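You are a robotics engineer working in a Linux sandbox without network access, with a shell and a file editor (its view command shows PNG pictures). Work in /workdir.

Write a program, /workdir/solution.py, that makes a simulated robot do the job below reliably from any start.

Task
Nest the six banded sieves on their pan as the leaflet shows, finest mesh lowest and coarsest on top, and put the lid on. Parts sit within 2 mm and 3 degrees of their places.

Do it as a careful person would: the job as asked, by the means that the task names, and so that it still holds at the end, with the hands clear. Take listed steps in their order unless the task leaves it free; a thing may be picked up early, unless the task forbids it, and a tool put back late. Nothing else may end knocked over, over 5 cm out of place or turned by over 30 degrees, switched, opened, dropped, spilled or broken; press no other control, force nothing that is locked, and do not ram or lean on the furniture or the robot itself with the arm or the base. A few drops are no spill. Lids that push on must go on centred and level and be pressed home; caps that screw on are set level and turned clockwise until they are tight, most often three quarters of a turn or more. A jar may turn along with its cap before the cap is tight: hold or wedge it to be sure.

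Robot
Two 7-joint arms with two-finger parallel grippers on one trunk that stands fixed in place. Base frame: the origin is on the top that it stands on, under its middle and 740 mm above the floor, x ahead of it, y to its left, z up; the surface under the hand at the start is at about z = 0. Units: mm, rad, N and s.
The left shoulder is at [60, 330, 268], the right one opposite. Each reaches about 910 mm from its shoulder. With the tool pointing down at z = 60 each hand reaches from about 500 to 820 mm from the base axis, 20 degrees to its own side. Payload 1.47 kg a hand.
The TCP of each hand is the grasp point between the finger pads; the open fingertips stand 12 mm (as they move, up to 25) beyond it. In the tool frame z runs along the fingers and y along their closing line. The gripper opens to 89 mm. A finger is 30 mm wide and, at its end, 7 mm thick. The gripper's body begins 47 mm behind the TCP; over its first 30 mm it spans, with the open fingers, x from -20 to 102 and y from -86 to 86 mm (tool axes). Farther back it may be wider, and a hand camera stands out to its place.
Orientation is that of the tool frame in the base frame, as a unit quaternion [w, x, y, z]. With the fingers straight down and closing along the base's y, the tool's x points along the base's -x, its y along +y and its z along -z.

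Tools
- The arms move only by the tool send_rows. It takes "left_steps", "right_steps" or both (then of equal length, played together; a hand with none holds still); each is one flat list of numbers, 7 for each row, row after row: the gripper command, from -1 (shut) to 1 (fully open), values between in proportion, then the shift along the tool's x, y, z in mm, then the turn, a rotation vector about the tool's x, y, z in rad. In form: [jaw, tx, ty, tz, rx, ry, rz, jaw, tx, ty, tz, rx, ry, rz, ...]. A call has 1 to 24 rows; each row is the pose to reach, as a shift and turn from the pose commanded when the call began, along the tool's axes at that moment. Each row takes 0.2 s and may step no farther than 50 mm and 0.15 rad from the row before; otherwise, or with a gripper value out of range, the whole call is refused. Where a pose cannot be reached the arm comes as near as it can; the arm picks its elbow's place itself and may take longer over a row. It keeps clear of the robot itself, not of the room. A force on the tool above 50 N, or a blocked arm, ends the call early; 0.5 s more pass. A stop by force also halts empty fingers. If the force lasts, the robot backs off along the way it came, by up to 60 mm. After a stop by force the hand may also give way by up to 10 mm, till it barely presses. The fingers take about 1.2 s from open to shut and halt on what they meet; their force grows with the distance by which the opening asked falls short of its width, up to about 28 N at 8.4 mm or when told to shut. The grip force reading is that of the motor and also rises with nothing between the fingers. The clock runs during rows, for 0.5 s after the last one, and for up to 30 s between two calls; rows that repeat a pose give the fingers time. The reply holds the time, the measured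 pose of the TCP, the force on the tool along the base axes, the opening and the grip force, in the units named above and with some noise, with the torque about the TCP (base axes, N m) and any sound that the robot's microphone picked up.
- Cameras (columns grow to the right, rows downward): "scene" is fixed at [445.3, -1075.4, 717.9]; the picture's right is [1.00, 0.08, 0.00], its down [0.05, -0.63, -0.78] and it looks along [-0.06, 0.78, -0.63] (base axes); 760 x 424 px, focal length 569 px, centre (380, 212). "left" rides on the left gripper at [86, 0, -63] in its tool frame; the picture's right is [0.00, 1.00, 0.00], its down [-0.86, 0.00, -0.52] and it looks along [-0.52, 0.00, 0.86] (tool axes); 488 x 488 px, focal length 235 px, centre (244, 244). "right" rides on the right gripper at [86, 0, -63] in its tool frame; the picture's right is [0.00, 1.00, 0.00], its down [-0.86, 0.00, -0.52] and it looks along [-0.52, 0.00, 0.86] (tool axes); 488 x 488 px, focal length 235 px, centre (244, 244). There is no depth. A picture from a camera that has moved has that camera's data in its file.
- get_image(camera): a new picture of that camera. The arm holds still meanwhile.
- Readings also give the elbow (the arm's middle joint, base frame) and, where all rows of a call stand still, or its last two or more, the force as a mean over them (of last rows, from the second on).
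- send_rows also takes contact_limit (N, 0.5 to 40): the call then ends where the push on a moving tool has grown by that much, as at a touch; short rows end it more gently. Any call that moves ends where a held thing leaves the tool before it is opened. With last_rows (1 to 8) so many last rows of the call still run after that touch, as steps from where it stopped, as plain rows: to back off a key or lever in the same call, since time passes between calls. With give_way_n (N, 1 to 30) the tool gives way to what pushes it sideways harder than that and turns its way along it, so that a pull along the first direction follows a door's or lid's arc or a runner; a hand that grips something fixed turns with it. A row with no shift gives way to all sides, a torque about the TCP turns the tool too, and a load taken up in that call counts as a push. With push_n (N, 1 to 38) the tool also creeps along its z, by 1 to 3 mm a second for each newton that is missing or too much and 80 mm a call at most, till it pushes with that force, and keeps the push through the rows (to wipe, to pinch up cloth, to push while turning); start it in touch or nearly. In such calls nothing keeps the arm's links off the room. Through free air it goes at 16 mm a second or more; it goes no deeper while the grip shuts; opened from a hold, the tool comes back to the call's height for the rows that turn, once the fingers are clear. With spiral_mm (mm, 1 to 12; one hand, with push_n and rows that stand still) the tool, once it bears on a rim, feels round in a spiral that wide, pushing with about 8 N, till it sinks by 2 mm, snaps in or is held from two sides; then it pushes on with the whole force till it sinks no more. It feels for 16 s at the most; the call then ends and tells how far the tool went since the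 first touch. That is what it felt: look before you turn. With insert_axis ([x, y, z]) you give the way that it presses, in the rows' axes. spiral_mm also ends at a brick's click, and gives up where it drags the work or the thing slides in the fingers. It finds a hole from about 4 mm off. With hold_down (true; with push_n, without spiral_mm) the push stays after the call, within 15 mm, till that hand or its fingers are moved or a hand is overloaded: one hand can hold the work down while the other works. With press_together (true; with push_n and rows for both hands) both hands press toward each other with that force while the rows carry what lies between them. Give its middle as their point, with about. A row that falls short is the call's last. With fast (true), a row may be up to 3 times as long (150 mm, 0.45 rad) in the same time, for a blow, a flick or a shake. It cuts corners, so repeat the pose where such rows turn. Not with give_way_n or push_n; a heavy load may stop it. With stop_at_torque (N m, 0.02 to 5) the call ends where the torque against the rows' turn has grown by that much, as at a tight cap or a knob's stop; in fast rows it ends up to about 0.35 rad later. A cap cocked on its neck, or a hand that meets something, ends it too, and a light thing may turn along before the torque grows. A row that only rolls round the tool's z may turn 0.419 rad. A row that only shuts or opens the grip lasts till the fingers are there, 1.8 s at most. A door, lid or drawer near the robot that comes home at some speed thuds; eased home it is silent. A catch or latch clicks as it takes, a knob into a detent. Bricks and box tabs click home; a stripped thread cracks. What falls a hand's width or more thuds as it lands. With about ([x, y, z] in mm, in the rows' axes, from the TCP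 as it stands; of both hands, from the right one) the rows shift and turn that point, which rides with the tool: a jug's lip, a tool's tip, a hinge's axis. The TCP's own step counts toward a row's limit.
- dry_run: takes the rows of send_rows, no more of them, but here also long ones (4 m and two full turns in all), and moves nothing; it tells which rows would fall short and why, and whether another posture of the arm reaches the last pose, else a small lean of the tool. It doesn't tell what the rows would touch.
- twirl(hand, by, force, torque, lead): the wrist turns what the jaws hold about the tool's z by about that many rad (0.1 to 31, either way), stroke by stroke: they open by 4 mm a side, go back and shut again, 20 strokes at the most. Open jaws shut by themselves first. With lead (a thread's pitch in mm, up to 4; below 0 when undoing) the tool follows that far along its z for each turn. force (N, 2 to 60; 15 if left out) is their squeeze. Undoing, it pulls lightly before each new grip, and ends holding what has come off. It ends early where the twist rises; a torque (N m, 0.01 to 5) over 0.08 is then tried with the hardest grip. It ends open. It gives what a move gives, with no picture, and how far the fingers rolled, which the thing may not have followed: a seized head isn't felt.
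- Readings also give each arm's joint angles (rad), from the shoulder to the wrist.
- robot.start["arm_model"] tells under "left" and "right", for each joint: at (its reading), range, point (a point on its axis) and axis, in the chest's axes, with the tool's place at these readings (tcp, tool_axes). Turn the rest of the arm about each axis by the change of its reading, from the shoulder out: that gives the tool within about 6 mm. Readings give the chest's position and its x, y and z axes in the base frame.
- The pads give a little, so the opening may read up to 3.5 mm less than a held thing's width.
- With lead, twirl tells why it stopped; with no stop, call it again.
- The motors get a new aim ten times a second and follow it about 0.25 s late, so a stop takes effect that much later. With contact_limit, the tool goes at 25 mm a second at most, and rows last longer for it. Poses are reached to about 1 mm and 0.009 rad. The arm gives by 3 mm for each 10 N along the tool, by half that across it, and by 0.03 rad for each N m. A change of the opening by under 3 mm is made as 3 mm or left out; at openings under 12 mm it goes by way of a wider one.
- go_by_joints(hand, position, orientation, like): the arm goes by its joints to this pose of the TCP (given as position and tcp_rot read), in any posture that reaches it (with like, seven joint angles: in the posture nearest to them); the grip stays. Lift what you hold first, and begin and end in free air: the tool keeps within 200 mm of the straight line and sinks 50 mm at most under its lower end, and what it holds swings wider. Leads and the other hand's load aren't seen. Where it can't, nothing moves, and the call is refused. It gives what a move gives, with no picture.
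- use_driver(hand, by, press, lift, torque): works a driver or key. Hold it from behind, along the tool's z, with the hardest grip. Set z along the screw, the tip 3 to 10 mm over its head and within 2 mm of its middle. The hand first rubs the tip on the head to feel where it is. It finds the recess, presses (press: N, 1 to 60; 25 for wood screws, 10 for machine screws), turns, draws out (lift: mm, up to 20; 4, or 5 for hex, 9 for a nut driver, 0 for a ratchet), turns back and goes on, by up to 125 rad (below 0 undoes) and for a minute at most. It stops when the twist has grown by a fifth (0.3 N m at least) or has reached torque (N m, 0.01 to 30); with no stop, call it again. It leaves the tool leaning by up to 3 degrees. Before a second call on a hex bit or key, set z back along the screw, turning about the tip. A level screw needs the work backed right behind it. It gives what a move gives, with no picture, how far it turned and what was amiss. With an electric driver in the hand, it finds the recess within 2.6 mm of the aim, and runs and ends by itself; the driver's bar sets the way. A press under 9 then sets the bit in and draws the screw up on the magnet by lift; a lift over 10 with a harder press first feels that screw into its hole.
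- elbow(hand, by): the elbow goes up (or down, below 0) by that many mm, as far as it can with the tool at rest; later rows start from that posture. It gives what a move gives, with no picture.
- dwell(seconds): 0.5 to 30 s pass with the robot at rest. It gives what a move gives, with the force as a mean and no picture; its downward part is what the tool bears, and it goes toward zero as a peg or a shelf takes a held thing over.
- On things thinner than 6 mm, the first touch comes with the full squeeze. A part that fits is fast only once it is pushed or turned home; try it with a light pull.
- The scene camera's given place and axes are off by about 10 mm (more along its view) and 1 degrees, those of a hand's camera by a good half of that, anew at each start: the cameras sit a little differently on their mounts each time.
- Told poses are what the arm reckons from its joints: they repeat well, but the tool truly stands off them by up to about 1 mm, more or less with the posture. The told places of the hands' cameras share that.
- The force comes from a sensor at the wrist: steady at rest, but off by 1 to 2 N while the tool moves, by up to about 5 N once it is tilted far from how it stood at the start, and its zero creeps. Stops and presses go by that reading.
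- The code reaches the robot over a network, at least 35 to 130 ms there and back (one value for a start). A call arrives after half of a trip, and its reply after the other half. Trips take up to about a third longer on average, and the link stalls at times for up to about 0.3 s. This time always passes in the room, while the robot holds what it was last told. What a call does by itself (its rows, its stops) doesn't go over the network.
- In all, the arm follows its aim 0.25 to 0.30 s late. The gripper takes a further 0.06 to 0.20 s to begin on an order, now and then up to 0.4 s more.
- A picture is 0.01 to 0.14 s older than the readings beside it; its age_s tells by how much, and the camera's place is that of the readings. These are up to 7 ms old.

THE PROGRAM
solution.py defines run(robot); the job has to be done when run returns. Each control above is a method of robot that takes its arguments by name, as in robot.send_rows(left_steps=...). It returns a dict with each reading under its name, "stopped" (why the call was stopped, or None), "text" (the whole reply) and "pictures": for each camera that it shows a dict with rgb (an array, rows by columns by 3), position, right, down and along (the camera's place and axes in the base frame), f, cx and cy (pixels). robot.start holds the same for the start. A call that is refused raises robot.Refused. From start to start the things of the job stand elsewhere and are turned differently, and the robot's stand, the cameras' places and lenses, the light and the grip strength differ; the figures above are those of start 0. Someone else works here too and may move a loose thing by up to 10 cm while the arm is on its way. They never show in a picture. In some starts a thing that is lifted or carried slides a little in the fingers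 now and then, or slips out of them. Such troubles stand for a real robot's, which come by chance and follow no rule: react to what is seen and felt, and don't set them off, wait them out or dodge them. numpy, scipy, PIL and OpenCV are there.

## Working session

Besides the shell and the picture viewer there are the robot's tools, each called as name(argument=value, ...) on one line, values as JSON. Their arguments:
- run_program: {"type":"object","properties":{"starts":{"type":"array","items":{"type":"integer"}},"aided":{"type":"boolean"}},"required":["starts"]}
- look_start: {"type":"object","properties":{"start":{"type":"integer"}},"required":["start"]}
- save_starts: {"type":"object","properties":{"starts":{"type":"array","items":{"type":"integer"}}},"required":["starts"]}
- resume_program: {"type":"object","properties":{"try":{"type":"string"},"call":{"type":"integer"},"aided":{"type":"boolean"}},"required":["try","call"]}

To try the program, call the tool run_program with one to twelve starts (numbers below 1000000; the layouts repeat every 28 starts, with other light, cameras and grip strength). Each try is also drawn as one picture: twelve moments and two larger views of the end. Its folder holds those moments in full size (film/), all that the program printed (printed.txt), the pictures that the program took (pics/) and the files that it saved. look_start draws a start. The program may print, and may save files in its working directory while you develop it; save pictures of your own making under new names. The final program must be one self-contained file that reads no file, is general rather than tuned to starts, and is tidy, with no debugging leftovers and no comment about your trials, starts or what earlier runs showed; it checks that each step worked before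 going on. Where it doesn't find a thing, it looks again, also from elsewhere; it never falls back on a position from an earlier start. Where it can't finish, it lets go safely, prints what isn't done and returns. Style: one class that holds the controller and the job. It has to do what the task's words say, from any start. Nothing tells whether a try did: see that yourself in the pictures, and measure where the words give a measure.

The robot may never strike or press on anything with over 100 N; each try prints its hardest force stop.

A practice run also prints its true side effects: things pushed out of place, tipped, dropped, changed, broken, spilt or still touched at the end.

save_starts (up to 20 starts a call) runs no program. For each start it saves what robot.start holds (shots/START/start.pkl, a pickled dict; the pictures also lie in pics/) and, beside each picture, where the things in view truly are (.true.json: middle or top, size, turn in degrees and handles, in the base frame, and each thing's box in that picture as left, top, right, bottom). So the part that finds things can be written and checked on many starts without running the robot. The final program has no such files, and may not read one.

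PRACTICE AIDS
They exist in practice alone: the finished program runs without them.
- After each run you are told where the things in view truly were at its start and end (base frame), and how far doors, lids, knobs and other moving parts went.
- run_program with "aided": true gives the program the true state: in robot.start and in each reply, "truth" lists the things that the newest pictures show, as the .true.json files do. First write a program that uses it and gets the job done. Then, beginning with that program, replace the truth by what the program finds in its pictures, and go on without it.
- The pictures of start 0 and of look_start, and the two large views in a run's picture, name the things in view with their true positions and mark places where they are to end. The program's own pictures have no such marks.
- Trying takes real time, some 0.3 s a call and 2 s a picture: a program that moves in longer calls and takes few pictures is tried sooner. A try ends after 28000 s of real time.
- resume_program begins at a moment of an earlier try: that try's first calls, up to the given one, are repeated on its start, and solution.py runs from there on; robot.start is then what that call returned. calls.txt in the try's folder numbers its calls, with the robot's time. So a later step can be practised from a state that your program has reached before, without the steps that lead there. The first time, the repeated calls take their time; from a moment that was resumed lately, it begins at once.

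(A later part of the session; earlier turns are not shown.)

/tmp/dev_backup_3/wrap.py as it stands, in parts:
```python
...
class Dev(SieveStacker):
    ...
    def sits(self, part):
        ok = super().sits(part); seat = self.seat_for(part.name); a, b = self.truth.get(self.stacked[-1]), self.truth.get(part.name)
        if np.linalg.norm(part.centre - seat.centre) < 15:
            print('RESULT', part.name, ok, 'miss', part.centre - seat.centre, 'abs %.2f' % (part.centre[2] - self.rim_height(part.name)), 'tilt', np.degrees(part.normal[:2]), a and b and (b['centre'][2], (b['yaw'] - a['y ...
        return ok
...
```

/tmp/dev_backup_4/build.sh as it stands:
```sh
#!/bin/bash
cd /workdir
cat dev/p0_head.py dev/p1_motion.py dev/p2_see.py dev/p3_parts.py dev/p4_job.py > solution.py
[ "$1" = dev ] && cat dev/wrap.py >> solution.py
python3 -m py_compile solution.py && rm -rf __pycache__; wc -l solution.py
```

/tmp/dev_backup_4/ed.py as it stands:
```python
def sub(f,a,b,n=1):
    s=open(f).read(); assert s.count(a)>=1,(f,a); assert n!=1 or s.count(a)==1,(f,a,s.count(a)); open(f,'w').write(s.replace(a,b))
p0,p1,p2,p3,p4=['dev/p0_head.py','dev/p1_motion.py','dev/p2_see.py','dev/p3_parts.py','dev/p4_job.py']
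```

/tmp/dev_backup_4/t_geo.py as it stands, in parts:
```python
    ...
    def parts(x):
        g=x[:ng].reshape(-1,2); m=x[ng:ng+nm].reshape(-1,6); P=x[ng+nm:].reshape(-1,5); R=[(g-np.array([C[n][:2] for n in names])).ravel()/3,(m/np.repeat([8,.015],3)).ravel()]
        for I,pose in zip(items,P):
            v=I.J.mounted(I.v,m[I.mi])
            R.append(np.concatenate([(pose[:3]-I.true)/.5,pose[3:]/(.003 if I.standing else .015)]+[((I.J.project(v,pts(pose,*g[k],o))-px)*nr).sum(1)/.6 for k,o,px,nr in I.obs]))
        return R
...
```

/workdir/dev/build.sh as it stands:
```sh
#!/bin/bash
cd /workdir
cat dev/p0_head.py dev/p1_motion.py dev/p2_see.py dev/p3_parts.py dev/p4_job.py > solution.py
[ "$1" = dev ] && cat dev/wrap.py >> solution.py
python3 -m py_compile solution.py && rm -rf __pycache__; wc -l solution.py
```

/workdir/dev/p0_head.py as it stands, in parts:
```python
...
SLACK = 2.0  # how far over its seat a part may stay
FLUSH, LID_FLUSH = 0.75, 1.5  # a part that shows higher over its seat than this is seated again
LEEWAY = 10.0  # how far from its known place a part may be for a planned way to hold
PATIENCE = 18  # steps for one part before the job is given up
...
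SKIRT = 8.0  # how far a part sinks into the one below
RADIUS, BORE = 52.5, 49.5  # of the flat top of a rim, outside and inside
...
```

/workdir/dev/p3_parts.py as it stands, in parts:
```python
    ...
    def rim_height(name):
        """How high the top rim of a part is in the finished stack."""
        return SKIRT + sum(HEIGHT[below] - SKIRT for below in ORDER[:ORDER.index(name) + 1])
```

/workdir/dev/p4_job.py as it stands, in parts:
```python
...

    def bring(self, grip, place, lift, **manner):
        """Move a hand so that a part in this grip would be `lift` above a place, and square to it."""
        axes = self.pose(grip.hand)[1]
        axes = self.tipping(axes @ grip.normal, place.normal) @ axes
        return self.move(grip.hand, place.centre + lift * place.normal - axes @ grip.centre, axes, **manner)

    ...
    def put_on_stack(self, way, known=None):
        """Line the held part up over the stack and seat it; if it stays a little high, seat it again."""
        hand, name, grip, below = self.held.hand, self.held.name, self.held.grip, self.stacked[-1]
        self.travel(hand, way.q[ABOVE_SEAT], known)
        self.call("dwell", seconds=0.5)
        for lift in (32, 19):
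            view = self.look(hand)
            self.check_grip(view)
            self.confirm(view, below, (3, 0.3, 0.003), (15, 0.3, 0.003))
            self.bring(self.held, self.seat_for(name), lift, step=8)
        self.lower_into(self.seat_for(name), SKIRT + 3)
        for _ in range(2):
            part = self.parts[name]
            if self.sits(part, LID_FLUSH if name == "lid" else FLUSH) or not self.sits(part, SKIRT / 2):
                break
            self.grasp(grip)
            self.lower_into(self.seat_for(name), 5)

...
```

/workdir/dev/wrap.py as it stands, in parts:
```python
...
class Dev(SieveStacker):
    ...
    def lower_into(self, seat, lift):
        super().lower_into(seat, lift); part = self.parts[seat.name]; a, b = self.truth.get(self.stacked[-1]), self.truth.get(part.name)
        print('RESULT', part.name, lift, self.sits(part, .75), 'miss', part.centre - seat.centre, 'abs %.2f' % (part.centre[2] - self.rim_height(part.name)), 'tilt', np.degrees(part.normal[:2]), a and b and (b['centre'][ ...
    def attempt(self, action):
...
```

```bash
cd /workdir; cat dev/x_press.py; cat dev/x_twist.py; ls runs | head -60; ls runs/016_start700011
```

```text
class X(Dev):
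    def lower_into(self, seat):
        hand, name = self.held.hand, self.held.name
        self.kind = 'AE'[int(abs(self.robot.start['left_position'][0]) * 10) % 2]
        if self.kind == 'E':
            super().lower_into(seat)
        else:
            self.bring(self.held, seat, 11, step=4)
            self.bring(self.held, seat, -5, step=2, contact_limit=4)
        print('    touched', self.kind, name, self.held_place().centre - seat.centre)
        if name != 'lid': return
        def report(tag):
            z1 = self.pose(hand)[0][2]
            self.rise(hand, 3 + 0.3 * self.f)
            self.move(hand, self.pose(hand)[0] - 12 * UP, step=1, contact_limit=2)
            self.look('scene')
            print('PRESS', self.kind, tag, 'pressed z %.1f touch z %.1f' % (z1, self.pose(hand)[0][2]), [(n, self.truth[n]['centre'][2], self.truth[n]['tilt']) for n in ORDER])
        t = np.linspace(0, 1, 24); circle = np.c_[np.cos(t * 6 * np.pi), np.sin(t * 6 * np.pi), np.zeros((24, 4))] * np.minimum(1 - t, 8 * t)[:, None]
        twist = np.outer([0, 0, 0, 0, .5, 1, .5, 0, -.5, -1, -.5, 0, .5, 1, .5, 0, -.5, -1, -.5, 0, 0], [0, 0, 0, 0, 0, .15])
        self.f = 0; report('none')
        for tag, rows, f in (('10N', np.zeros((12, 6)), 10), ('twist10', twist, 10), ('20N', np.zeros((12, 6)), 20), ('circle10', 2 * circle, 10), ('twist20', twist, 20)):
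            self.f = f
            self.play(hand, rows, push_n=f); report(tag)
    def sits(self, part):
        seat = self.seat_for(part.name); below = self.parts[self.stacked[-1]]
        if np.linalg.norm(part.centre - seat.centre) > 10: return False
        print('RESULT', part.name, self.kind, 'miss', part.centre - seat.centre, 'abs %.2f' % (part.centre[2] - self.rim_height(part.name)), 'tilt', np.degrees(part.normal[:2]), 'below', np.degrees(below.normal[:2]), self.truth[part.name]['centre'])
        return super().sits(part) or part.name == 'lid'
def run(robot):
    job = X(robot); job.tr(robot.start)
    try: job.do_job()
    finally:
        pickle.dump(dict(log=job.log, start={k: v for k, v in robot.start.items() if k != 'pictures'}), open('log.pkl', 'wb'))

class X(Dev):
    def lower_into(self, seat):
        hand, name = self.held.hand, self.held.name
        f = {'red': 0, 'blue': 1, 'yellow': 2, 'green': 3}[name]
        f = (2, 4, 7)[(f + int(abs(self.robot.start['left_position'][0]) * 10)) % 3]
        self.bring(self.held, seat, 11, step=4)
        self.bring(self.held, seat, -5, step=2, contact_limit=3)
        def report(tag):
            self.look('scene'); s = self.state; p = self.held_place(); names = ORDER[:ORDER.index(name) + 1]
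            tq = np.array(s[hand + '_torque']) + np.cross(self.pose(hand)[0] - p.centre, s[hand + '_contact_force']) / 1000
            print('TWIST', name, f, tag, p.centre - seat.centre, 'Fz', s[hand + '_contact_force'][2], 'Tz %.3f' % tq[2], 'pan', self.truth['pan']['centre'][:2], self.truth['pan']['yaw'],
                  [(self.truth[b]['centre'][2], (self.truth[b]['yaw'] - self.truth[a]['yaw'] + 11.25) % 22.5 - 11.25) for a, b in zip(names, names[1:])])
        report('touch')
        for i in range(9):
            self.play(hand, np.outer([0, 0, 0][:3 * (i == 0)] + [.33, .67, 1, 1], [0, 0, 0, 0, 0, .08 if i < 7 else -.08]), push_n=f, about=self.held.centre.tolist()); report(i)
    def sits(self, part):
        seat = self.seat_for(part.name); below = self.parts[self.stacked[-1]]
        if np.linalg.norm(part.centre - seat.centre) > 10: return False
        print('RESULT', part.name, 'miss', part.centre - seat.centre, 'abs %.2f' % (part.centre[2] - self.rim_height(part.name)), 'tilt', np.degrees(part.normal[:2]), 'below', np.degrees(below.normal[:2]), self.truth[part.name]['centre'])
        return True
    def step(self):
        return len(self.stacked) == 4 or super().step()
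def run(robot):
    job = X(robot); job.tr(robot.start)
    try: job.do_job()
    finally:
        pickle.dump(dict(log=job.log, start={k: v for k, v in robot.start.items() if k != 'pictures'}), open('log.pkl', 'wb'))
        print('.\n' * 900)
002_start3
003_start0
004_start0
005_start0
006_start0
006_start13
006_start5
007_start2
007_start4
007_start7
008_start1
008_start10
008_start11
008_start12
008_start28
008_start3
008_start30
008_start33
008_start35
008_start41
008_start6
008_start9
009_start28
009_start30
009_start33
009_start35
010_start0
010_start1
010_start10
010_start11
010_start2
010_start3
010_start4
010_start41
010_start5
010_start6
010_start7
010_start9
011_start28
011_start30
011_start32
011_start34
011_start37
011_start38
011_start39
011_start40
012_start28
012_start30
012_start32
012_start34
012_start37
012_start38
012_start39
012_start40
013_start56
013_start57
013_start58
013_start59
013_start60
013_start61
calls.txt
film
film.png
pics
printed.txt
solution.py
```

```bash
cd /workdir; grep -h "^PRESS " runs/009_*/printed.txt | cut -c1-260; grep -h "^RESULT" runs/009_*/printed.txt | cut -c1-200 | head -40; grep -c . runs/009_*/printed.txt; grep -h -A3 TWIST runs/00[89]_*/printed.txt | grep TWIST | head -5; grep -l "^PRESS " runs/*/printed.txt
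```

```text
RESULT red miss [-0.1  -0.01  0.77] abs 0.83 tilt [ 0.5  -0.62] below [ 0.02 -0.02] [300.0, -194.0, 42.0]
RESULT blue miss [ 0.73 -0.52 -0.98] abs -0.05 tilt [ 0.16 -0.15] below [ 0.49 -0.62] [301.0, -195.0, 71.0]
RESULT yellow miss [1.94 0.41 0.84] abs 0.96 tilt [ 0.76 -0.39] below [ 0.13 -0.15] [303.0, -195.0, 102.0]
RESULT red miss [ 0.27 -0.54 -0.06] abs 0.01 tilt [ 0.33 -0.4 ] below [ 0.02 -0.01] [301.0, -195.0, 42.0]
RESULT blue miss [-0.08  0.12  0.04] abs 0.13 tilt [0.69 0.35] below [ 0.31 -0.4 ] [301.0, -195.0, 72.0]
RESULT yellow miss [ 1.26  0.36 -0.  ] abs 0.31 tilt [ 0.45 -0.62] below [0.66 0.35] [302.0, -195.0, 102.0]
RESULT red miss [ 0.32 -0.09  1.23] abs 1.31 tilt [-0.29  0.29] below [-0.02 -0.01] [276.0, -50.0, 42.0]
RESULT blue miss [ 0.15 -0.75 -1.74] abs -0.51 tilt [ 0.54 -0.07] below [-0.28  0.29] [276.0, -51.0, 72.0]
RESULT yellow miss [-0.5  -2.29  1.68] abs 1.44 tilt [-0.52  0.09] below [ 0.54 -0.02] [277.0, -53.0, 102.0]
RESULT red miss [-0.52  0.31  0.79] abs 0.86 tilt [ 0.16 -0.26] below [0.01 0.03] [275.0, -250.0, 42.0]
RESULT blue miss [ 0.48 -0.66  0.47] abs 1.36 tilt [ 0.78 -0.83] below [ 0.17 -0.26] [275.0, -250.0, 72.0]
RESULT yellow miss [ 0.6  -0.15 -1.27] abs 0.13 tilt [ 0.2 -0. ] below [ 0.79 -0.83] [276.0, -251.0, 101.0]
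runs/009_start28/printed.txt:1121
runs/009_start30/printed.txt:1145
runs/009_start33/printed.txt:1116
runs/009_start35/printed.txt:1120
TWIST red 2 touch [-0.45  0.16  1.01] Fz -0.7 Tz -0.002 pan [300.0, -194.0] -45.0 [(42.0, 6.0)]
TWIST red 2 0 [-0.21 -0.05 -0.  ] Fz -0.1 Tz 0.004 pan [300.0, -195.0] -45.0 [(41.0, 2.0)]
TWIST red 2 1 [-0.39 -0.17 -0.02] Fz 0.4 Tz 0.028 pan [300.0, -195.0] -46.0 [(41.0, -2.0)]
TWIST red 2 2 [-0.26  0.13  0.19] Fz 0.8 Tz 0.024 pan [300.0, -195.0] -48.0 [(41.0, -4.0)]
TWIST red 2 3 [-0.26 -0.29  0.8 ] Fz 1.0 Tz 0.004 pan [300.0, -195.0] -49.0 [(42.0, -8.0)]
runs/008_start1/printed.txt
runs/008_start11/printed.txt
runs/008_start12/printed.txt
runs/008_start28/printed.txt
runs/008_start30/printed.txt
runs/008_start33/printed.txt
runs/008_start35/printed.txt
runs/008_start41/printed.txt
runs/008_start6/printed.txt
runs/008_start9/printed.txt
```

```bash
cd /workdir; for d in runs/008_*; do echo $d; grep -h "^PRESS " $d/printed.txt | sed -e "s/('[a-z]*', /(/g" | cut -c1-220; done | head -90
```

```text
runs/008_start1
PRESS A none pressed z 245.9 touch z 245.9 [(15.0, 0), (41.0, 1), (71.0, 1), (101.0, 1), (132.0, 0), (163.0, 0), (195.0, 0), (222.0, 0)]
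PRESS A 10N pressed z 245.8 touch z 245.9 [(15.0, 0), (41.0, 1), (71.0, 1), (101.0, 1), (132.0, 0), (163.0, 0), (195.0, 0), (222.0, 0)]
PRESS A twist10 pressed z 243.9 touch z 244.0 [(15.0, 0), (41.0, 0), (71.0, 0), (101.0, 0), (132.0, 0), (163.0, 1), (194.0, 0), (222.0, 1)]
PRESS A 20N pressed z 243.8 touch z 243.9 [(15.0, 0), (41.0, 0), (71.0, 0), (101.0, 0), (132.0, 0), (163.0, 1), (194.0, 0), (222.0, 0)]
PRESS A circle10 pressed z 243.9 touch z 244.2 [(15.0, 0), (41.0, 0), (71.0, 0), (101.0, 0), (132.0, 0), (163.0, 1), (194.0, 0), (222.0, 1)]
PRESS A twist20 pressed z 241.4 touch z 241.5 [(15.0, 0), (41.0, 0), (71.0, 0), (101.0, 0), (132.0, 1), (163.0, 1), (194.0, 0), (222.0, 0)]
runs/008_start10
runs/008_start11
PRESS A none pressed z 245.4 touch z 245.4 [(15.0, 0), (41.0, 0), (72.0, 0), (102.0, 0), (133.0, 1), (163.0, 1), (195.0, 1), (222.0, 1)]
PRESS A 10N pressed z 245.0 touch z 245.2 [(15.0, 0), (41.0, 0), (72.0, 0), (102.0, 0), (133.0, 1), (163.0, 1), (194.0, 1), (222.0, 1)]
PRESS A twist10 pressed z 242.3 touch z 242.3 [(15.0, 0), (41.0, 0), (72.0, 0), (102.0, 0), (133.0, 1), (163.0, 1), (194.0, 2), (222.0, 2)]
PRESS A 20N pressed z 242.2 touch z 242.4 [(15.0, 0), (41.0, 0), (72.0, 0), (102.0, 0), (133.0, 1), (163.0, 1), (194.0, 2), (222.0, 2)]
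PRESS A circle10 pressed z 242.1 touch z 241.8 [(15.0, 0), (41.0, 0), (72.0, 0), (102.0, 0), (133.0, 1), (163.0, 1), (193.0, 1), (221.0, 2)]
PRESS A twist20 pressed z 239.6 touch z 239.8 [(15.0, 0), (41.0, 0), (72.0, 1), (102.0, 1), (133.0, 1), (163.0, 1), (193.0, 1), (221.0, 1)]
runs/008_start12
PRESS E none pressed z 246.4 touch z 246.7 [(15.0, 0), (41.0, 0), (72.0, 1), (102.0, 1), (132.0, 1), (163.0, 0), (195.0, 0), (223.0, 1)]
PRESS E 10N pressed z 246.1 touch z 246.1 [(15.0, 0), (41.0, 0), (72.0, 1), (102.0, 1), (132.0, 1), (163.0, 0), (195.0, 0), (222.0, 0)]
PRESS E twist10 pressed z 242.1 touch z 242.3 [(15.0, 0), (41.0, 0), (72.0, 0), (102.0, 0), (132.0, 0), (163.0, 1), (194.0, 1), (222.0, 1)]
PRESS E 20N pressed z 242.0 touch z 242.2 [(15.0, 0), (41.0, 0), (72.0, 1), (102.0, 1), (132.0, 1), (163.0, 0), (194.0, 0), (222.0, 0)]
PRESS E circle10 pressed z 242.0 touch z 242.5 [(15.0, 0), (41.0, 0), (72.0, 0), (102.0, 0), (132.0, 0), (163.0, 1), (194.0, 1), (222.0, 1)]
PRESS E twist20 pressed z 241.3 touch z 241.6 [(15.0, 0), (41.0, 0), (72.0, 0), (102.0, 0), (132.0, 0), (163.0, 1), (194.0, 1), (222.0, 1)]
runs/008_start28
PRESS E none pressed z 246.2 touch z 246.1 [(15.0, 0), (41.0, 0), (71.0, 0), (102.0, 1), (133.0, 1), (164.0, 1), (196.0, 0), (223.0, 0)]
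PRESS E 10N pressed z 245.9 touch z 246.0 [(15.0, 0), (41.0, 0), (71.0, 0), (102.0, 1), (133.0, 1), (164.0, 1), (196.0, 0), (223.0, 0)]
PRESS E twist10 pressed z 243.6 touch z 243.8 [(15.0, 0), (41.0, 0), (71.0, 0), (102.0, 1), (133.0, 1), (164.0, 1), (196.0, 0), (223.0, 0)]
PRESS E 20N pressed z 243.0 touch z 243.3 [(15.0, 0), (41.0, 0), (71.0, 0), (102.0, 1), (133.0, 1), (164.0, 1), (196.0, 1), (223.0, 1)]
PRESS E circle10 pressed z 243.0 touch z 243.3 [(15.0, 0), (41.0, 0), (71.0, 0), (102.0, 1), (133.0, 1), (164.0, 1), (196.0, 0), (223.0, 0)]
PRESS E twist20 pressed z 242.0 touch z 242.2 [(15.0, 0), (41.0, 0), (71.0, 0), (102.0, 1), (133.0, 1), (164.0, 1), (196.0, 0), (223.0, 0)]
runs/008_start3
runs/008_start30
PRESS E none pressed z 244.5 touch z 244.4 [(15.0, 0), (41.0, 0), (72.0, 1), (102.0, 1), (132.0, 1), (163.0, 1), (194.0, 1), (221.0, 1)]
PRESS E 10N pressed z 244.1 touch z 243.9 [(15.0, 0), (41.0, 0), (72.0, 1), (102.0, 1), (132.0, 1), (162.0, 1), (194.0, 1), (221.0, 1)]
PRESS E twist10 pressed z 240.9 touch z 240.9 [(15.0, 0), (41.0, 0), (72.0, 1), (102.0, 1), (132.0, 1), (162.0, 1), (194.0, 1), (221.0, 1)]
PRESS E 20N pressed z 240.7 touch z 240.9 [(15.0, 0), (41.0, 0), (71.0, 1), (101.0, 1), (131.0, 1), (162.0, 1), (194.0, 2), (221.0, 2)]
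PRESS E circle10 pressed z 240.8 touch z 241.0 [(15.0, 0), (41.0, 0), (71.0, 0), (101.0, 0), (131.0, 0), (162.0, 1), (194.0, 1), (221.0, 1)]
PRESS E twist20 pressed z 238.3 touch z 238.5 [(15.0, 0), (41.0, 0), (71.0, 0), (101.0, 0), (131.0, 0), (162.0, 0), (192.0, 0), (219.0, 0)]
runs/008_start33
PRESS A none pressed z 246.9 touch z 247.0 [(15.0, 0), (42.0, 1), (73.0, 1), (103.0, 1), (133.0, 1), (164.0, 0), (195.0, 1), (223.0, 0)]
PRESS A 10N pressed z 245.8 touch z 246.2 [(15.0, 0), (42.0, 1), (73.0, 1), (103.0, 1), (133.0, 1), (164.0, 1), (195.0, 0), (222.0, 0)]
PRESS A twist10 pressed z 242.9 touch z 243.1 [(15.0, 0), (42.0, 1), (73.0, 1), (103.0, 1), (133.0, 1), (164.0, 0), (194.0, 1), (222.0, 1)]
PRESS A 20N pressed z 242.7 touch z 243.4 [(15.0, 0), (42.0, 1), (73.0, 1), (103.0, 1), (133.0, 1), (164.0, 0), (194.0, 1), (222.0, 0)]
PRESS A circle10 pressed z 242.8 touch z 243.2 [(15.0, 0), (42.0, 1), (73.0, 1), (103.0, 1), (133.0, 1), (164.0, 0), (194.0, 1), (222.0, 0)]
PRESS A twist20 pressed z 240.9 touch z 241.4 [(15.0, 0), (42.0, 1), (73.0, 1), (103.0, 1), (133.0, 1), (164.0, 0), (194.0, 1), (222.0, 1)]
runs/008_start35
PRESS A none pressed z 246.5 touch z 246.3 [(15.0, 0), (42.0, 1), (73.0, 0), (103.0, 1), (134.0, 1), (165.0, 0), (196.0, 1), (224.0, 1)]
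PRESS A 10N pressed z 246.0 touch z 246.3 [(15.0, 0), (42.0, 1), (73.0, 0), (103.0, 1), (134.0, 1), (165.0, 0), (196.0, 1), (224.0, 1)]
PRESS A twist10 pressed z 242.9 touch z 243.3 [(15.0, 0), (42.0, 1), (73.0, 0), (103.0, 1), (134.0, 1), (165.0, 0), (196.0, 1), (223.0, 1)]
PRESS A 20N pressed z 242.8 touch z 243.1 [(15.0, 0), (42.0, 1), (73.0, 0), (103.0, 1), (134.0, 1), (165.0, 0), (196.0, 1), (223.0, 1)]
PRESS A circle10 pressed z 243.1 touch z 243.1 [(15.0, 0), (42.0, 1), (73.0, 0), (103.0, 1), (134.0, 1), (165.0, 0), (196.0, 1), (223.0, 1)]
PRESS A twist20 pressed z 240.7 touch z 240.4 [(15.0, 0), (42.0, 1), (72.0, 0), (103.0, 1), (133.0, 1), (163.0, 1), (193.0, 1), (221.0, 1)]
runs/008_start41
PRESS A none pressed z 243.6 touch z 243.5 [(15.0, 0), (41.0, 0), (72.0, 0), (102.0, 0), (132.0, 0), (162.0, 0), (193.0, 1), (221.0, 1)]
PRESS A 10N pressed z 243.3 touch z 243.2 [(15.0, 0), (41.0, 0), (72.0, 1), (102.0, 1), (132.0, 1), (162.0, 1), (193.0, 1), (221.0, 1)]
PRESS A twist10 pressed z 240.7 touch z 241.0 [(15.0, 0), (41.0, 0), (72.0, 1), (102.0, 1), (132.0, 1), (162.0, 1), (193.0, 1), (221.0, 1)]
PRESS A 20N pressed z 240.4 touch z 240.6 [(15.0, 0), (41.0, 0), (72.0, 1), (102.0, 1), (132.0, 1), (162.0, 1), (193.0, 1), (220.0, 1)]
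PRESS A circle10 pressed z 240.7 touch z 240.5 [(15.0, 0), (41.0, 0), (72.0, 1), (102.0, 1), (132.0, 1), (162.0, 1), (193.0, 1), (220.0, 1)]
PRESS A twist20 pressed z 239.1 touch z 239.1 [(15.0, 0), (41.0, 0), (72.0, 1), (102.0, 1), (132.0, 1), (162.0, 1), (192.0, 1), (219.0, 1)]
runs/008_start6
PRESS A none pressed z 243.3 touch z 243.3 [(15.0, 0), (42.0, 1), (72.0, 1), (102.0, 1), (132.0, 1), (162.0, 1), (192.0, 1), (220.0, 0)]
PRESS A 10N pressed z 242.8 touch z 242.9 [(15.0, 0), (42.0, 1), (72.0, 1), (102.0, 1), (132.0, 1), (162.0, 1), (192.0, 1), (219.0, 0)]
PRESS A twist10 pressed z 240.6 touch z 241.0 [(15.0, 0), (42.0, 1), (72.0, 1), (102.0, 1), (132.0, 1), (162.0, 1), (192.0, 1), (219.0, 1)]
PRESS A 20N pressed z 240.8 touch z 241.1 [(15.0, 0), (42.0, 1), (72.0, 1), (102.0, 1), (132.0, 1), (162.0, 1), (192.0, 1), (219.0, 1)]
PRESS A circle10 pressed z 240.8 touch z 240.9 [(15.0, 0), (42.0, 1), (72.0, 1), (102.0, 1), (132.0, 1), (162.0, 1), (192.0, 1), (219.0, 1)]
PRESS A twist20 pressed z 238.6 touch z 238.5 [(15.0, 0), (42.0, 1), (72.0, 1), (102.0, 1), (132.0, 1), (162.0, 1), (192.0, 1), (219.0, 1)]
runs/008_start9
PRESS E none pressed z 243.2 touch z 243.3 [(15.0, 0), (41.0, 0), (71.0, 0), (101.0, 0), (131.0, 0), (161.0, 0), (193.0, 0), (220.0, 0)]
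PRESS E 10N pressed z 243.0 touch z 243.2 [(15.0, 0), (41.0, 0), (71.0, 0), (101.0, 0), (131.0, 0), (161.0, 0), (193.0, 0), (220.0, 0)]
PRESS E twist10 pressed z 240.6 touch z 240.5 [(15.0, 0), (41.0, 0), (71.0, 0), (101.0, 0), (131.0, 0), (161.0, 0), (192.0, 1), (220.0, 1)]
PRESS E 20N pressed z 240.3 touch z 240.2 [(15.0, 0), (41.0, 0), (71.0, 0), (101.0, 0), (131.0, 0), (161.0, 0), (192.0, 1), (219.0, 1)]
PRESS E circle10 pressed z 239.9 touch z 240.0 [(15.0, 0), (41.0, 0), (71.0, 0), (101.0, 0), (131.0, 0), (161.0, 0), (192.0, 1), (219.0, 1)]
PRESS E twist20 pressed z 237.9 touch z 238.0 [(15.0, 0), (41.0, 0), (71.0, 0), (101.0, 0), (131.0, 0), (161.0, 0), (191.0, 0), (219.0, 0)]
```

```bash
cd /workdir; cat dev/t_drift.py; python3 dev/t_drift.py 013 014 2>&1 | tail -60
```

```text
import pickle,glob,sys,numpy as np
O=['pan','red','blue','yellow','green','white','black','lid']
def short(n): return n.split('-')[0] if 'banded' in n else n.split()[-1]
for d in sorted(sum([glob.glob('runs/%s_*'%r) for r in sys.argv[1:]],[])):
    L=pickle.load(open(d+'/log.pkl','rb'))['log']
    T={}
    for e in L:
        for t in e['truth'] or []: T[short(t['name'])]=(np.array(t['centre']),e['n'],t.get('tilt'))
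    p=T['pan']
    print(d, 'pan',p[0][:2],'@',p[1],'/',L[-1]['n'],' '.join('%s@%d'%((T[k][0][:2]-p[0][:2]).astype(int),T[k][1]) for k in O[1:]))
runs/013_start56 pan [ 301. -195.] @ 233 / 233 [0 0]@233 [0 0]@233 [0 0]@233 [0 0]@233 [0 0]@233 [0 0]@233 [1 0]@233
runs/013_start57 pan [ 225. -200.] @ 250 / 250 [0 0]@250 [0 0]@250 [0 0]@250 [0 0]@250 [0 0]@250 [0 0]@250 [1 0]@250
runs/013_start58 pan [ 300. -196.] @ 251 / 251 [0 0]@251 [0 0]@251 [0 0]@251 [0 0]@251 [0 0]@251 [0 0]@251 [0 0]@251
runs/013_start59 pan [159. -55.] @ 257 / 257 [0 1]@257 [0 1]@257 [0 1]@257 [0 0]@257 [0 0]@257 [0 0]@257 [1 0]@257
runs/013_start60 pan [ 226. -201.] @ 253 / 253 [0 0]@253 [0 0]@253 [0 0]@253 [0 0]@253 [0 0]@253 [0 1]@253 [1 1]@253
runs/013_start61 pan [274. -50.] @ 236 / 236 [0 0]@236 [0 0]@236 [0 0]@236 [0 1]@236 [0 1]@236 [0 0]@236 [0 1]@236
runs/013_start62 pan [ 274. -151.] @ 239 / 239 [0 0]@239 [0 0]@239 [0 0]@239 [0 0]@239 [0 0]@239 [0 0]@239 [0 0]@239
runs/013_start63 pan [ 275. -249.] @ 245 / 245 [0 0]@245 [0 0]@245 [0 0]@245 [0 0]@245 [-1  0]@245 [0 0]@245 [0 0]@245
runs/013_start65 pan [ 230. -125.] @ 250 / 250 [0 0]@250 [1 0]@250 [1 0]@250 [1 0]@250 [1 0]@250 [1 0]@250 [1 0]@250
runs/013_start66 pan [ 275. -250.] @ 259 / 259 [0 0]@259 [0 0]@259 [0 0]@259 [0 0]@259 [0 0]@259 [0 1]@259 [0 1]@259
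runs/013_start68 pan [275.  48.] @ 259 / 259 [0 0]@259 [0 0]@259 [0 0]@259 [0 0]@259 [0 0]@259 [ 0 -1]@259 [0 0]@259
runs/013_start69 pan [ 275. -250.] @ 243 / 243 [0 0]@243 [0 0]@243 [0 0]@243 [0 0]@243 [0 0]@243 [0 0]@243 [1 0]@243
runs/014_start67 pan [ 301. -263.] @ 269 / 269 [0 0]@269 [0 0]@269 [0 1]@269 [0 1]@269 [1 1]@269 [1 1]@269 [1 1]@269
runs/014_start84 pan [ 301. -196.] @ 238 / 238 [0 0]@238 [0 0]@238 [0 0]@238 [ 0 -1]@238 [ 0 -1]@238 [ 0 -1]@238 [ 1 -1]@238
runs/014_start85 pan [ 225. -199.] @ 246 / 246 [0 0]@246 [0 0]@246 [0 0]@246 [0 0]@246 [ 0 -1]@246 [ 0 -1]@246 [1 0]@246
runs/014_start86 pan [ 302. -195.] @ 238 / 238 [0 0]@238 [0 0]@238 [0 0]@238 [0 0]@238 [ 0 -1]@238 [ 0 -1]@238 [1 0]@238
runs/014_start87 pan [159. -53.] @ 264 / 264 [0 0]@264 [ 1 -1]@264 [ 1 -1]@264 [ 1 -1]@264 [ 1 -1]@264 [ 1 -1]@264 [ 0 -1]@264
runs/014_start88 pan [ 226. -200.] @ 261 / 261 [-1  0]@261 [-1  0]@261 [-1  0]@261 [-1  0]@261 [-1  0]@261 [-1  0]@261 [-1  0]@261
runs/014_start89 pan [274. -51.] @ 270 / 270 [0 1]@270 [0 1]@270 [0 1]@270 [0 1]@270 [-1  1]@270 [-1  0]@270 [0 1]@270
runs/014_start90 pan [ 274. -151.] @ 253 / 253 [0 0]@253 [0 0]@253 [0 0]@253 [0 0]@253 [ 0 -1]@253 [ 0 -1]@253 [-1  0]@253
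runs/014_start93 pan [ 230. -124.] @ 247 / 247 [0 0]@247 [0 0]@247 [0 0]@247 [0 0]@247 [0 0]@247 [ 0 -1]@247 [ 1 -1]@247
runs/014_start94 pan [ 274. -250.] @ 259 / 259 [1 0]@259 [1 0]@259 [0 0]@259 [0 0]@259 [0 0]@259 [0 0]@259 [1 0]@259
runs/014_start96 pan [275.  49.] @ 281 / 281 [0 0]@281 [0 0]@281 [0 0]@281 [0 0]@281 [ 0 -1]@281 [ 0 -1]@281 [0 0]@281
runs/014_start97 pan [ 275. -250.] @ 246 / 246 [0 0]@246 [0 1]@246 [0 1]@246 [-1  1]@246 [-1  1]@246 [-1  1]@246 [-1  2]@246
```

```bash
cd /workdir; grep -h "^RESULT" runs/014_start8[4-9]/log.txt | cut -c1-160; tail -30 runs/016_start700011/printed.txt | cut -c1-300
```

```text
RESULT red 11.0 True miss [-0.68 -0.81 -0.18] abs -0.07 tilt [-0.22 -0.2 ] (41.0, 0.5)
RESULT blue 11.0 True miss [ 0.56 -0.56 -0.15] abs -0.06 tilt [-0.27 -0.17] (71.0, 0.0)
RESULT yellow 11.0 True miss [ 0.47 -0.19 -0.01] abs 0.13 tilt [-0.5   0.01] (102.0, -4.0)
RESULT green 11.0 True miss [ 0.64 -0.69  0.12] abs 0.25 tilt [-0.82  0.04] (132.0, -2.0)
RESULT white 11.0 True miss [-0.52  0.34  0.09] abs 0.42 tilt [-0.82  0.35] (162.0, 1.0)
RESULT black 11.0 True miss [-0.38  0.05 -0.85] abs -0.36 tilt [-0.04 -0.04] (191.0, -1.0)
RESULT lid 11.0 False miss [ 0.04 -0.43  0.89] abs 0.55 tilt [-0.13 -0.1 ] (219.0, -2.0)
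RESULT red 11.0 True miss [0.68 0.39 0.64] abs 0.70 tilt [0.02 0.37] (42.0, 4.5)
RESULT blue 11.0 True miss [ 0.02 -0.13 -0.03] abs 0.70 tilt [ 0.3  -0.12] (71.0, 1.0)
RESULT yellow 11.0 True miss [ 0.1   0.28 -0.16] abs 0.72 tilt [-0.2   0.61] (102.0, 1.5)
RESULT green 11.0 True miss [-0.64 -0.33 -0.4 ] abs 0.22 tilt [ 0.11 -0.2 ] (131.0, -0.5)
RESULT white 11.0 True miss [-0.03 -0.23 -0.07] abs 0.12 tilt [-0.07  0.08] (161.0, -1.0)
RESULT black 11.0 True miss [-0.03  0.2  -0.03] abs 0.06 tilt [0.05 0.11] (191.0, -2.0)
RESULT lid 11.0 True miss [0.37 0.34 0.22] abs 0.34 tilt [ 0.05 -0.  ] (219.0, -5.5)
RESULT red 11.0 True miss [ 0.87  0.28 -0.12] abs 0.00 tilt [-0.01 -0.24] (41.0, 2.0)
RESULT blue 11.0 True miss [ 0.09 -0.01  0.1 ] abs 0.29 tilt [ 0.02 -0.25] (71.0, -2.5)
RESULT yellow 11.0 True miss [-0.01 -0.21 -0.35] abs 0.11 tilt [ 0.07 -0.04] (101.0, -1.0)
RESULT green 11.0 True miss [ 0.06 -0.34 -0.21] abs -0.03 tilt [0.21 0.09] (131.0, 0.0)
RESULT white 11.0 True miss [ 0.06 -0.1   0.01] abs 0.08 tilt [-0.11 -0.13] (161.0, 0.0)
RESULT black 11.0 True miss [ 0.04 -0.15 -0.04] abs 0.12 tilt [ 0.03 -0.22] (191.0, 0.0)
RESULT lid 11.0 True miss [ 0.21 -0.01  0.74] abs 0.81 tilt [-0.17 -0.08] (219.0, -7.0)
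RESULT red 11.0 True miss [ 0.16  0.1  -0.2 ] abs -0.14 tilt [0.2  0.06] (41.0, -1.0)
RESULT blue 11.0 True miss [ 0.05 -0.29  0.15] abs 0.16 tilt [ 0.11 -0.09] (71.0, 0.0)
RESULT yellow 11.0 True miss [-0.04  0.82 -0.27] abs -0.08 tilt [0.21 0.2 ] (101.0, -1.5)
RESULT green 11.0 True miss [ 0.02 -0.44 -0.03] abs -0.05 tilt [ 0.17 -0.18] (131.0, 0.0)
RESULT white 11.0 True miss [ 0.18 -0.69  0.19] abs 0.12 tilt [-0.02 -0.  ] (161.0, -0.5)
RESULT black 11.0 True miss [-0.36 -0.41 -0.08] abs 0.12 tilt [ 0.01 -0.03] (191.0, 0.5)
RESULT lid 11.0 True miss [-0.26  0.02  0.2 ] abs 0.27 tilt [-0.28 -0.31] (219.0, 2.5)
RESULT red 11.0 True miss [ 0.07 -0.46  0.43] abs 0.50 tilt [-0.6   0.11] (42.0, 1.5)
RESULT blue 11.0 True miss [ 0.22  0.07 -0.04] abs 0.50 tilt [-0.38 -0.23] (71.0, 4.0)
RESULT yellow 11.0 True miss [ 0.09  0.03 -0.59] abs -0.04 tilt [0.09 0.02] (101.0, -0.5)
RESULT green 11.0 True miss [ 0.08 -0.23 -0.07] abs -0.16 tilt [ 0.16 -0.18] (131.0, 2.0)
RESULT white 11.0 True miss [-0.85 -0.17 -0.22] abs -0.26 tilt [-0.05  0.33] (161.0, 0.0)
RESULT black 11.0 False miss [0.15 0.07 0.87] abs 0.80 tilt [-0.99 -0.18] (192.0, 2.5)
RESULT black 5 True miss [-1.02  0.12 -0.15] abs -0.23 tilt [-0.16  0.11] (191.0, -0.5)
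RESULT lid 11.0 True miss [-0.02  0.    0.07] abs -0.13 tilt [ 0.24 -0.24] (219.0, -5.5)
RESULT red 11.0 True miss [-0.09  0.02 -0.36] abs -0.11 tilt [-0.09  0.07] (41.0, 0.5)
RESULT blue 11.0 True miss [-0.35 -0.23  0.47] abs 0.47 tilt [-0.64 -0.09] (72.0, 2.0)
RESULT yellow 11.0 True miss [-0.35  0.02 -0.92] abs -0.48 tilt [0.02 0.18] (101.0, 0.0)
RESULT green 11.0 True miss [-0.39 -0.25  0.59] abs 0.13 tilt [ 0.14 -0.35] (132.0, 3.0)
RESULT white 11.0 True miss [-0.17  0.31 -0.7 ] abs -0.55 tilt [0.13 0.  ] (161.0, 0.5)
RESULT black 11.0 False miss [-1.    0.09  1.49] abs 1.01 tilt [ 0.64 -0.67] (192.0, 3.0)
RESULT black 5 True miss [-0.33 -0.19  0.38] abs -0.10 tilt [-0.06 -0.08] (191.0, 0.0)
RESULT lid 11.0 True miss [-0.39  0.07  0.46] abs 0.38 tilt [0.18 0.04] (219.0, -1.0)
Trouble: not found: blue.
Done: the six sieves are nested on their pan, with the lid on.
```

```bash
cd /workdir; cp -r dev /tmp/dev_backup_5; python3 - <<'E'
exec(open('dev/ed.py').read())
sub(p0,'''FLUSH, LID_FLUSH = 0.75, 1.5  # a part that shows higher over its seat than this is seated again
''','''FLUSH = (0.7, 0.8, 1.0)  # how much too high a rim may show after each seating, or it is seated again
''')
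sub(p4,'''        for _ in range(2):
            part = self.parts[name]
            if self.sits(part, LID_FLUSH if name == "lid" else FLUSH) or not self.sits(part, SKIRT / 2):
                break
''','''        for flush in FLUSH:
            part = self.parts[name]
            doubt = flush if name == "lid" else 0.0  # the lid's outline is less sharp than a rim
            if self.excess(part) < flush + doubt or not self.sits(part, SKIRT / 2):
                break
''')
sub(p4,'''    def bring(self, grip''','''    def excess(self, part):
        """How far the highest point of a part's rim stands over its height in the finished stack."""
        return part.centre[2] + RADIUS * np.hypot(*part.normal[:2]) - self.rim_height(part.name)

    def bring(self, grip''')
sub('dev/wrap.py',"self.sits(part, .75), 'miss'","self.excess(part) < .7, 'miss'")
E
dev/build.sh dev
```

```text
1328 solution.py
```

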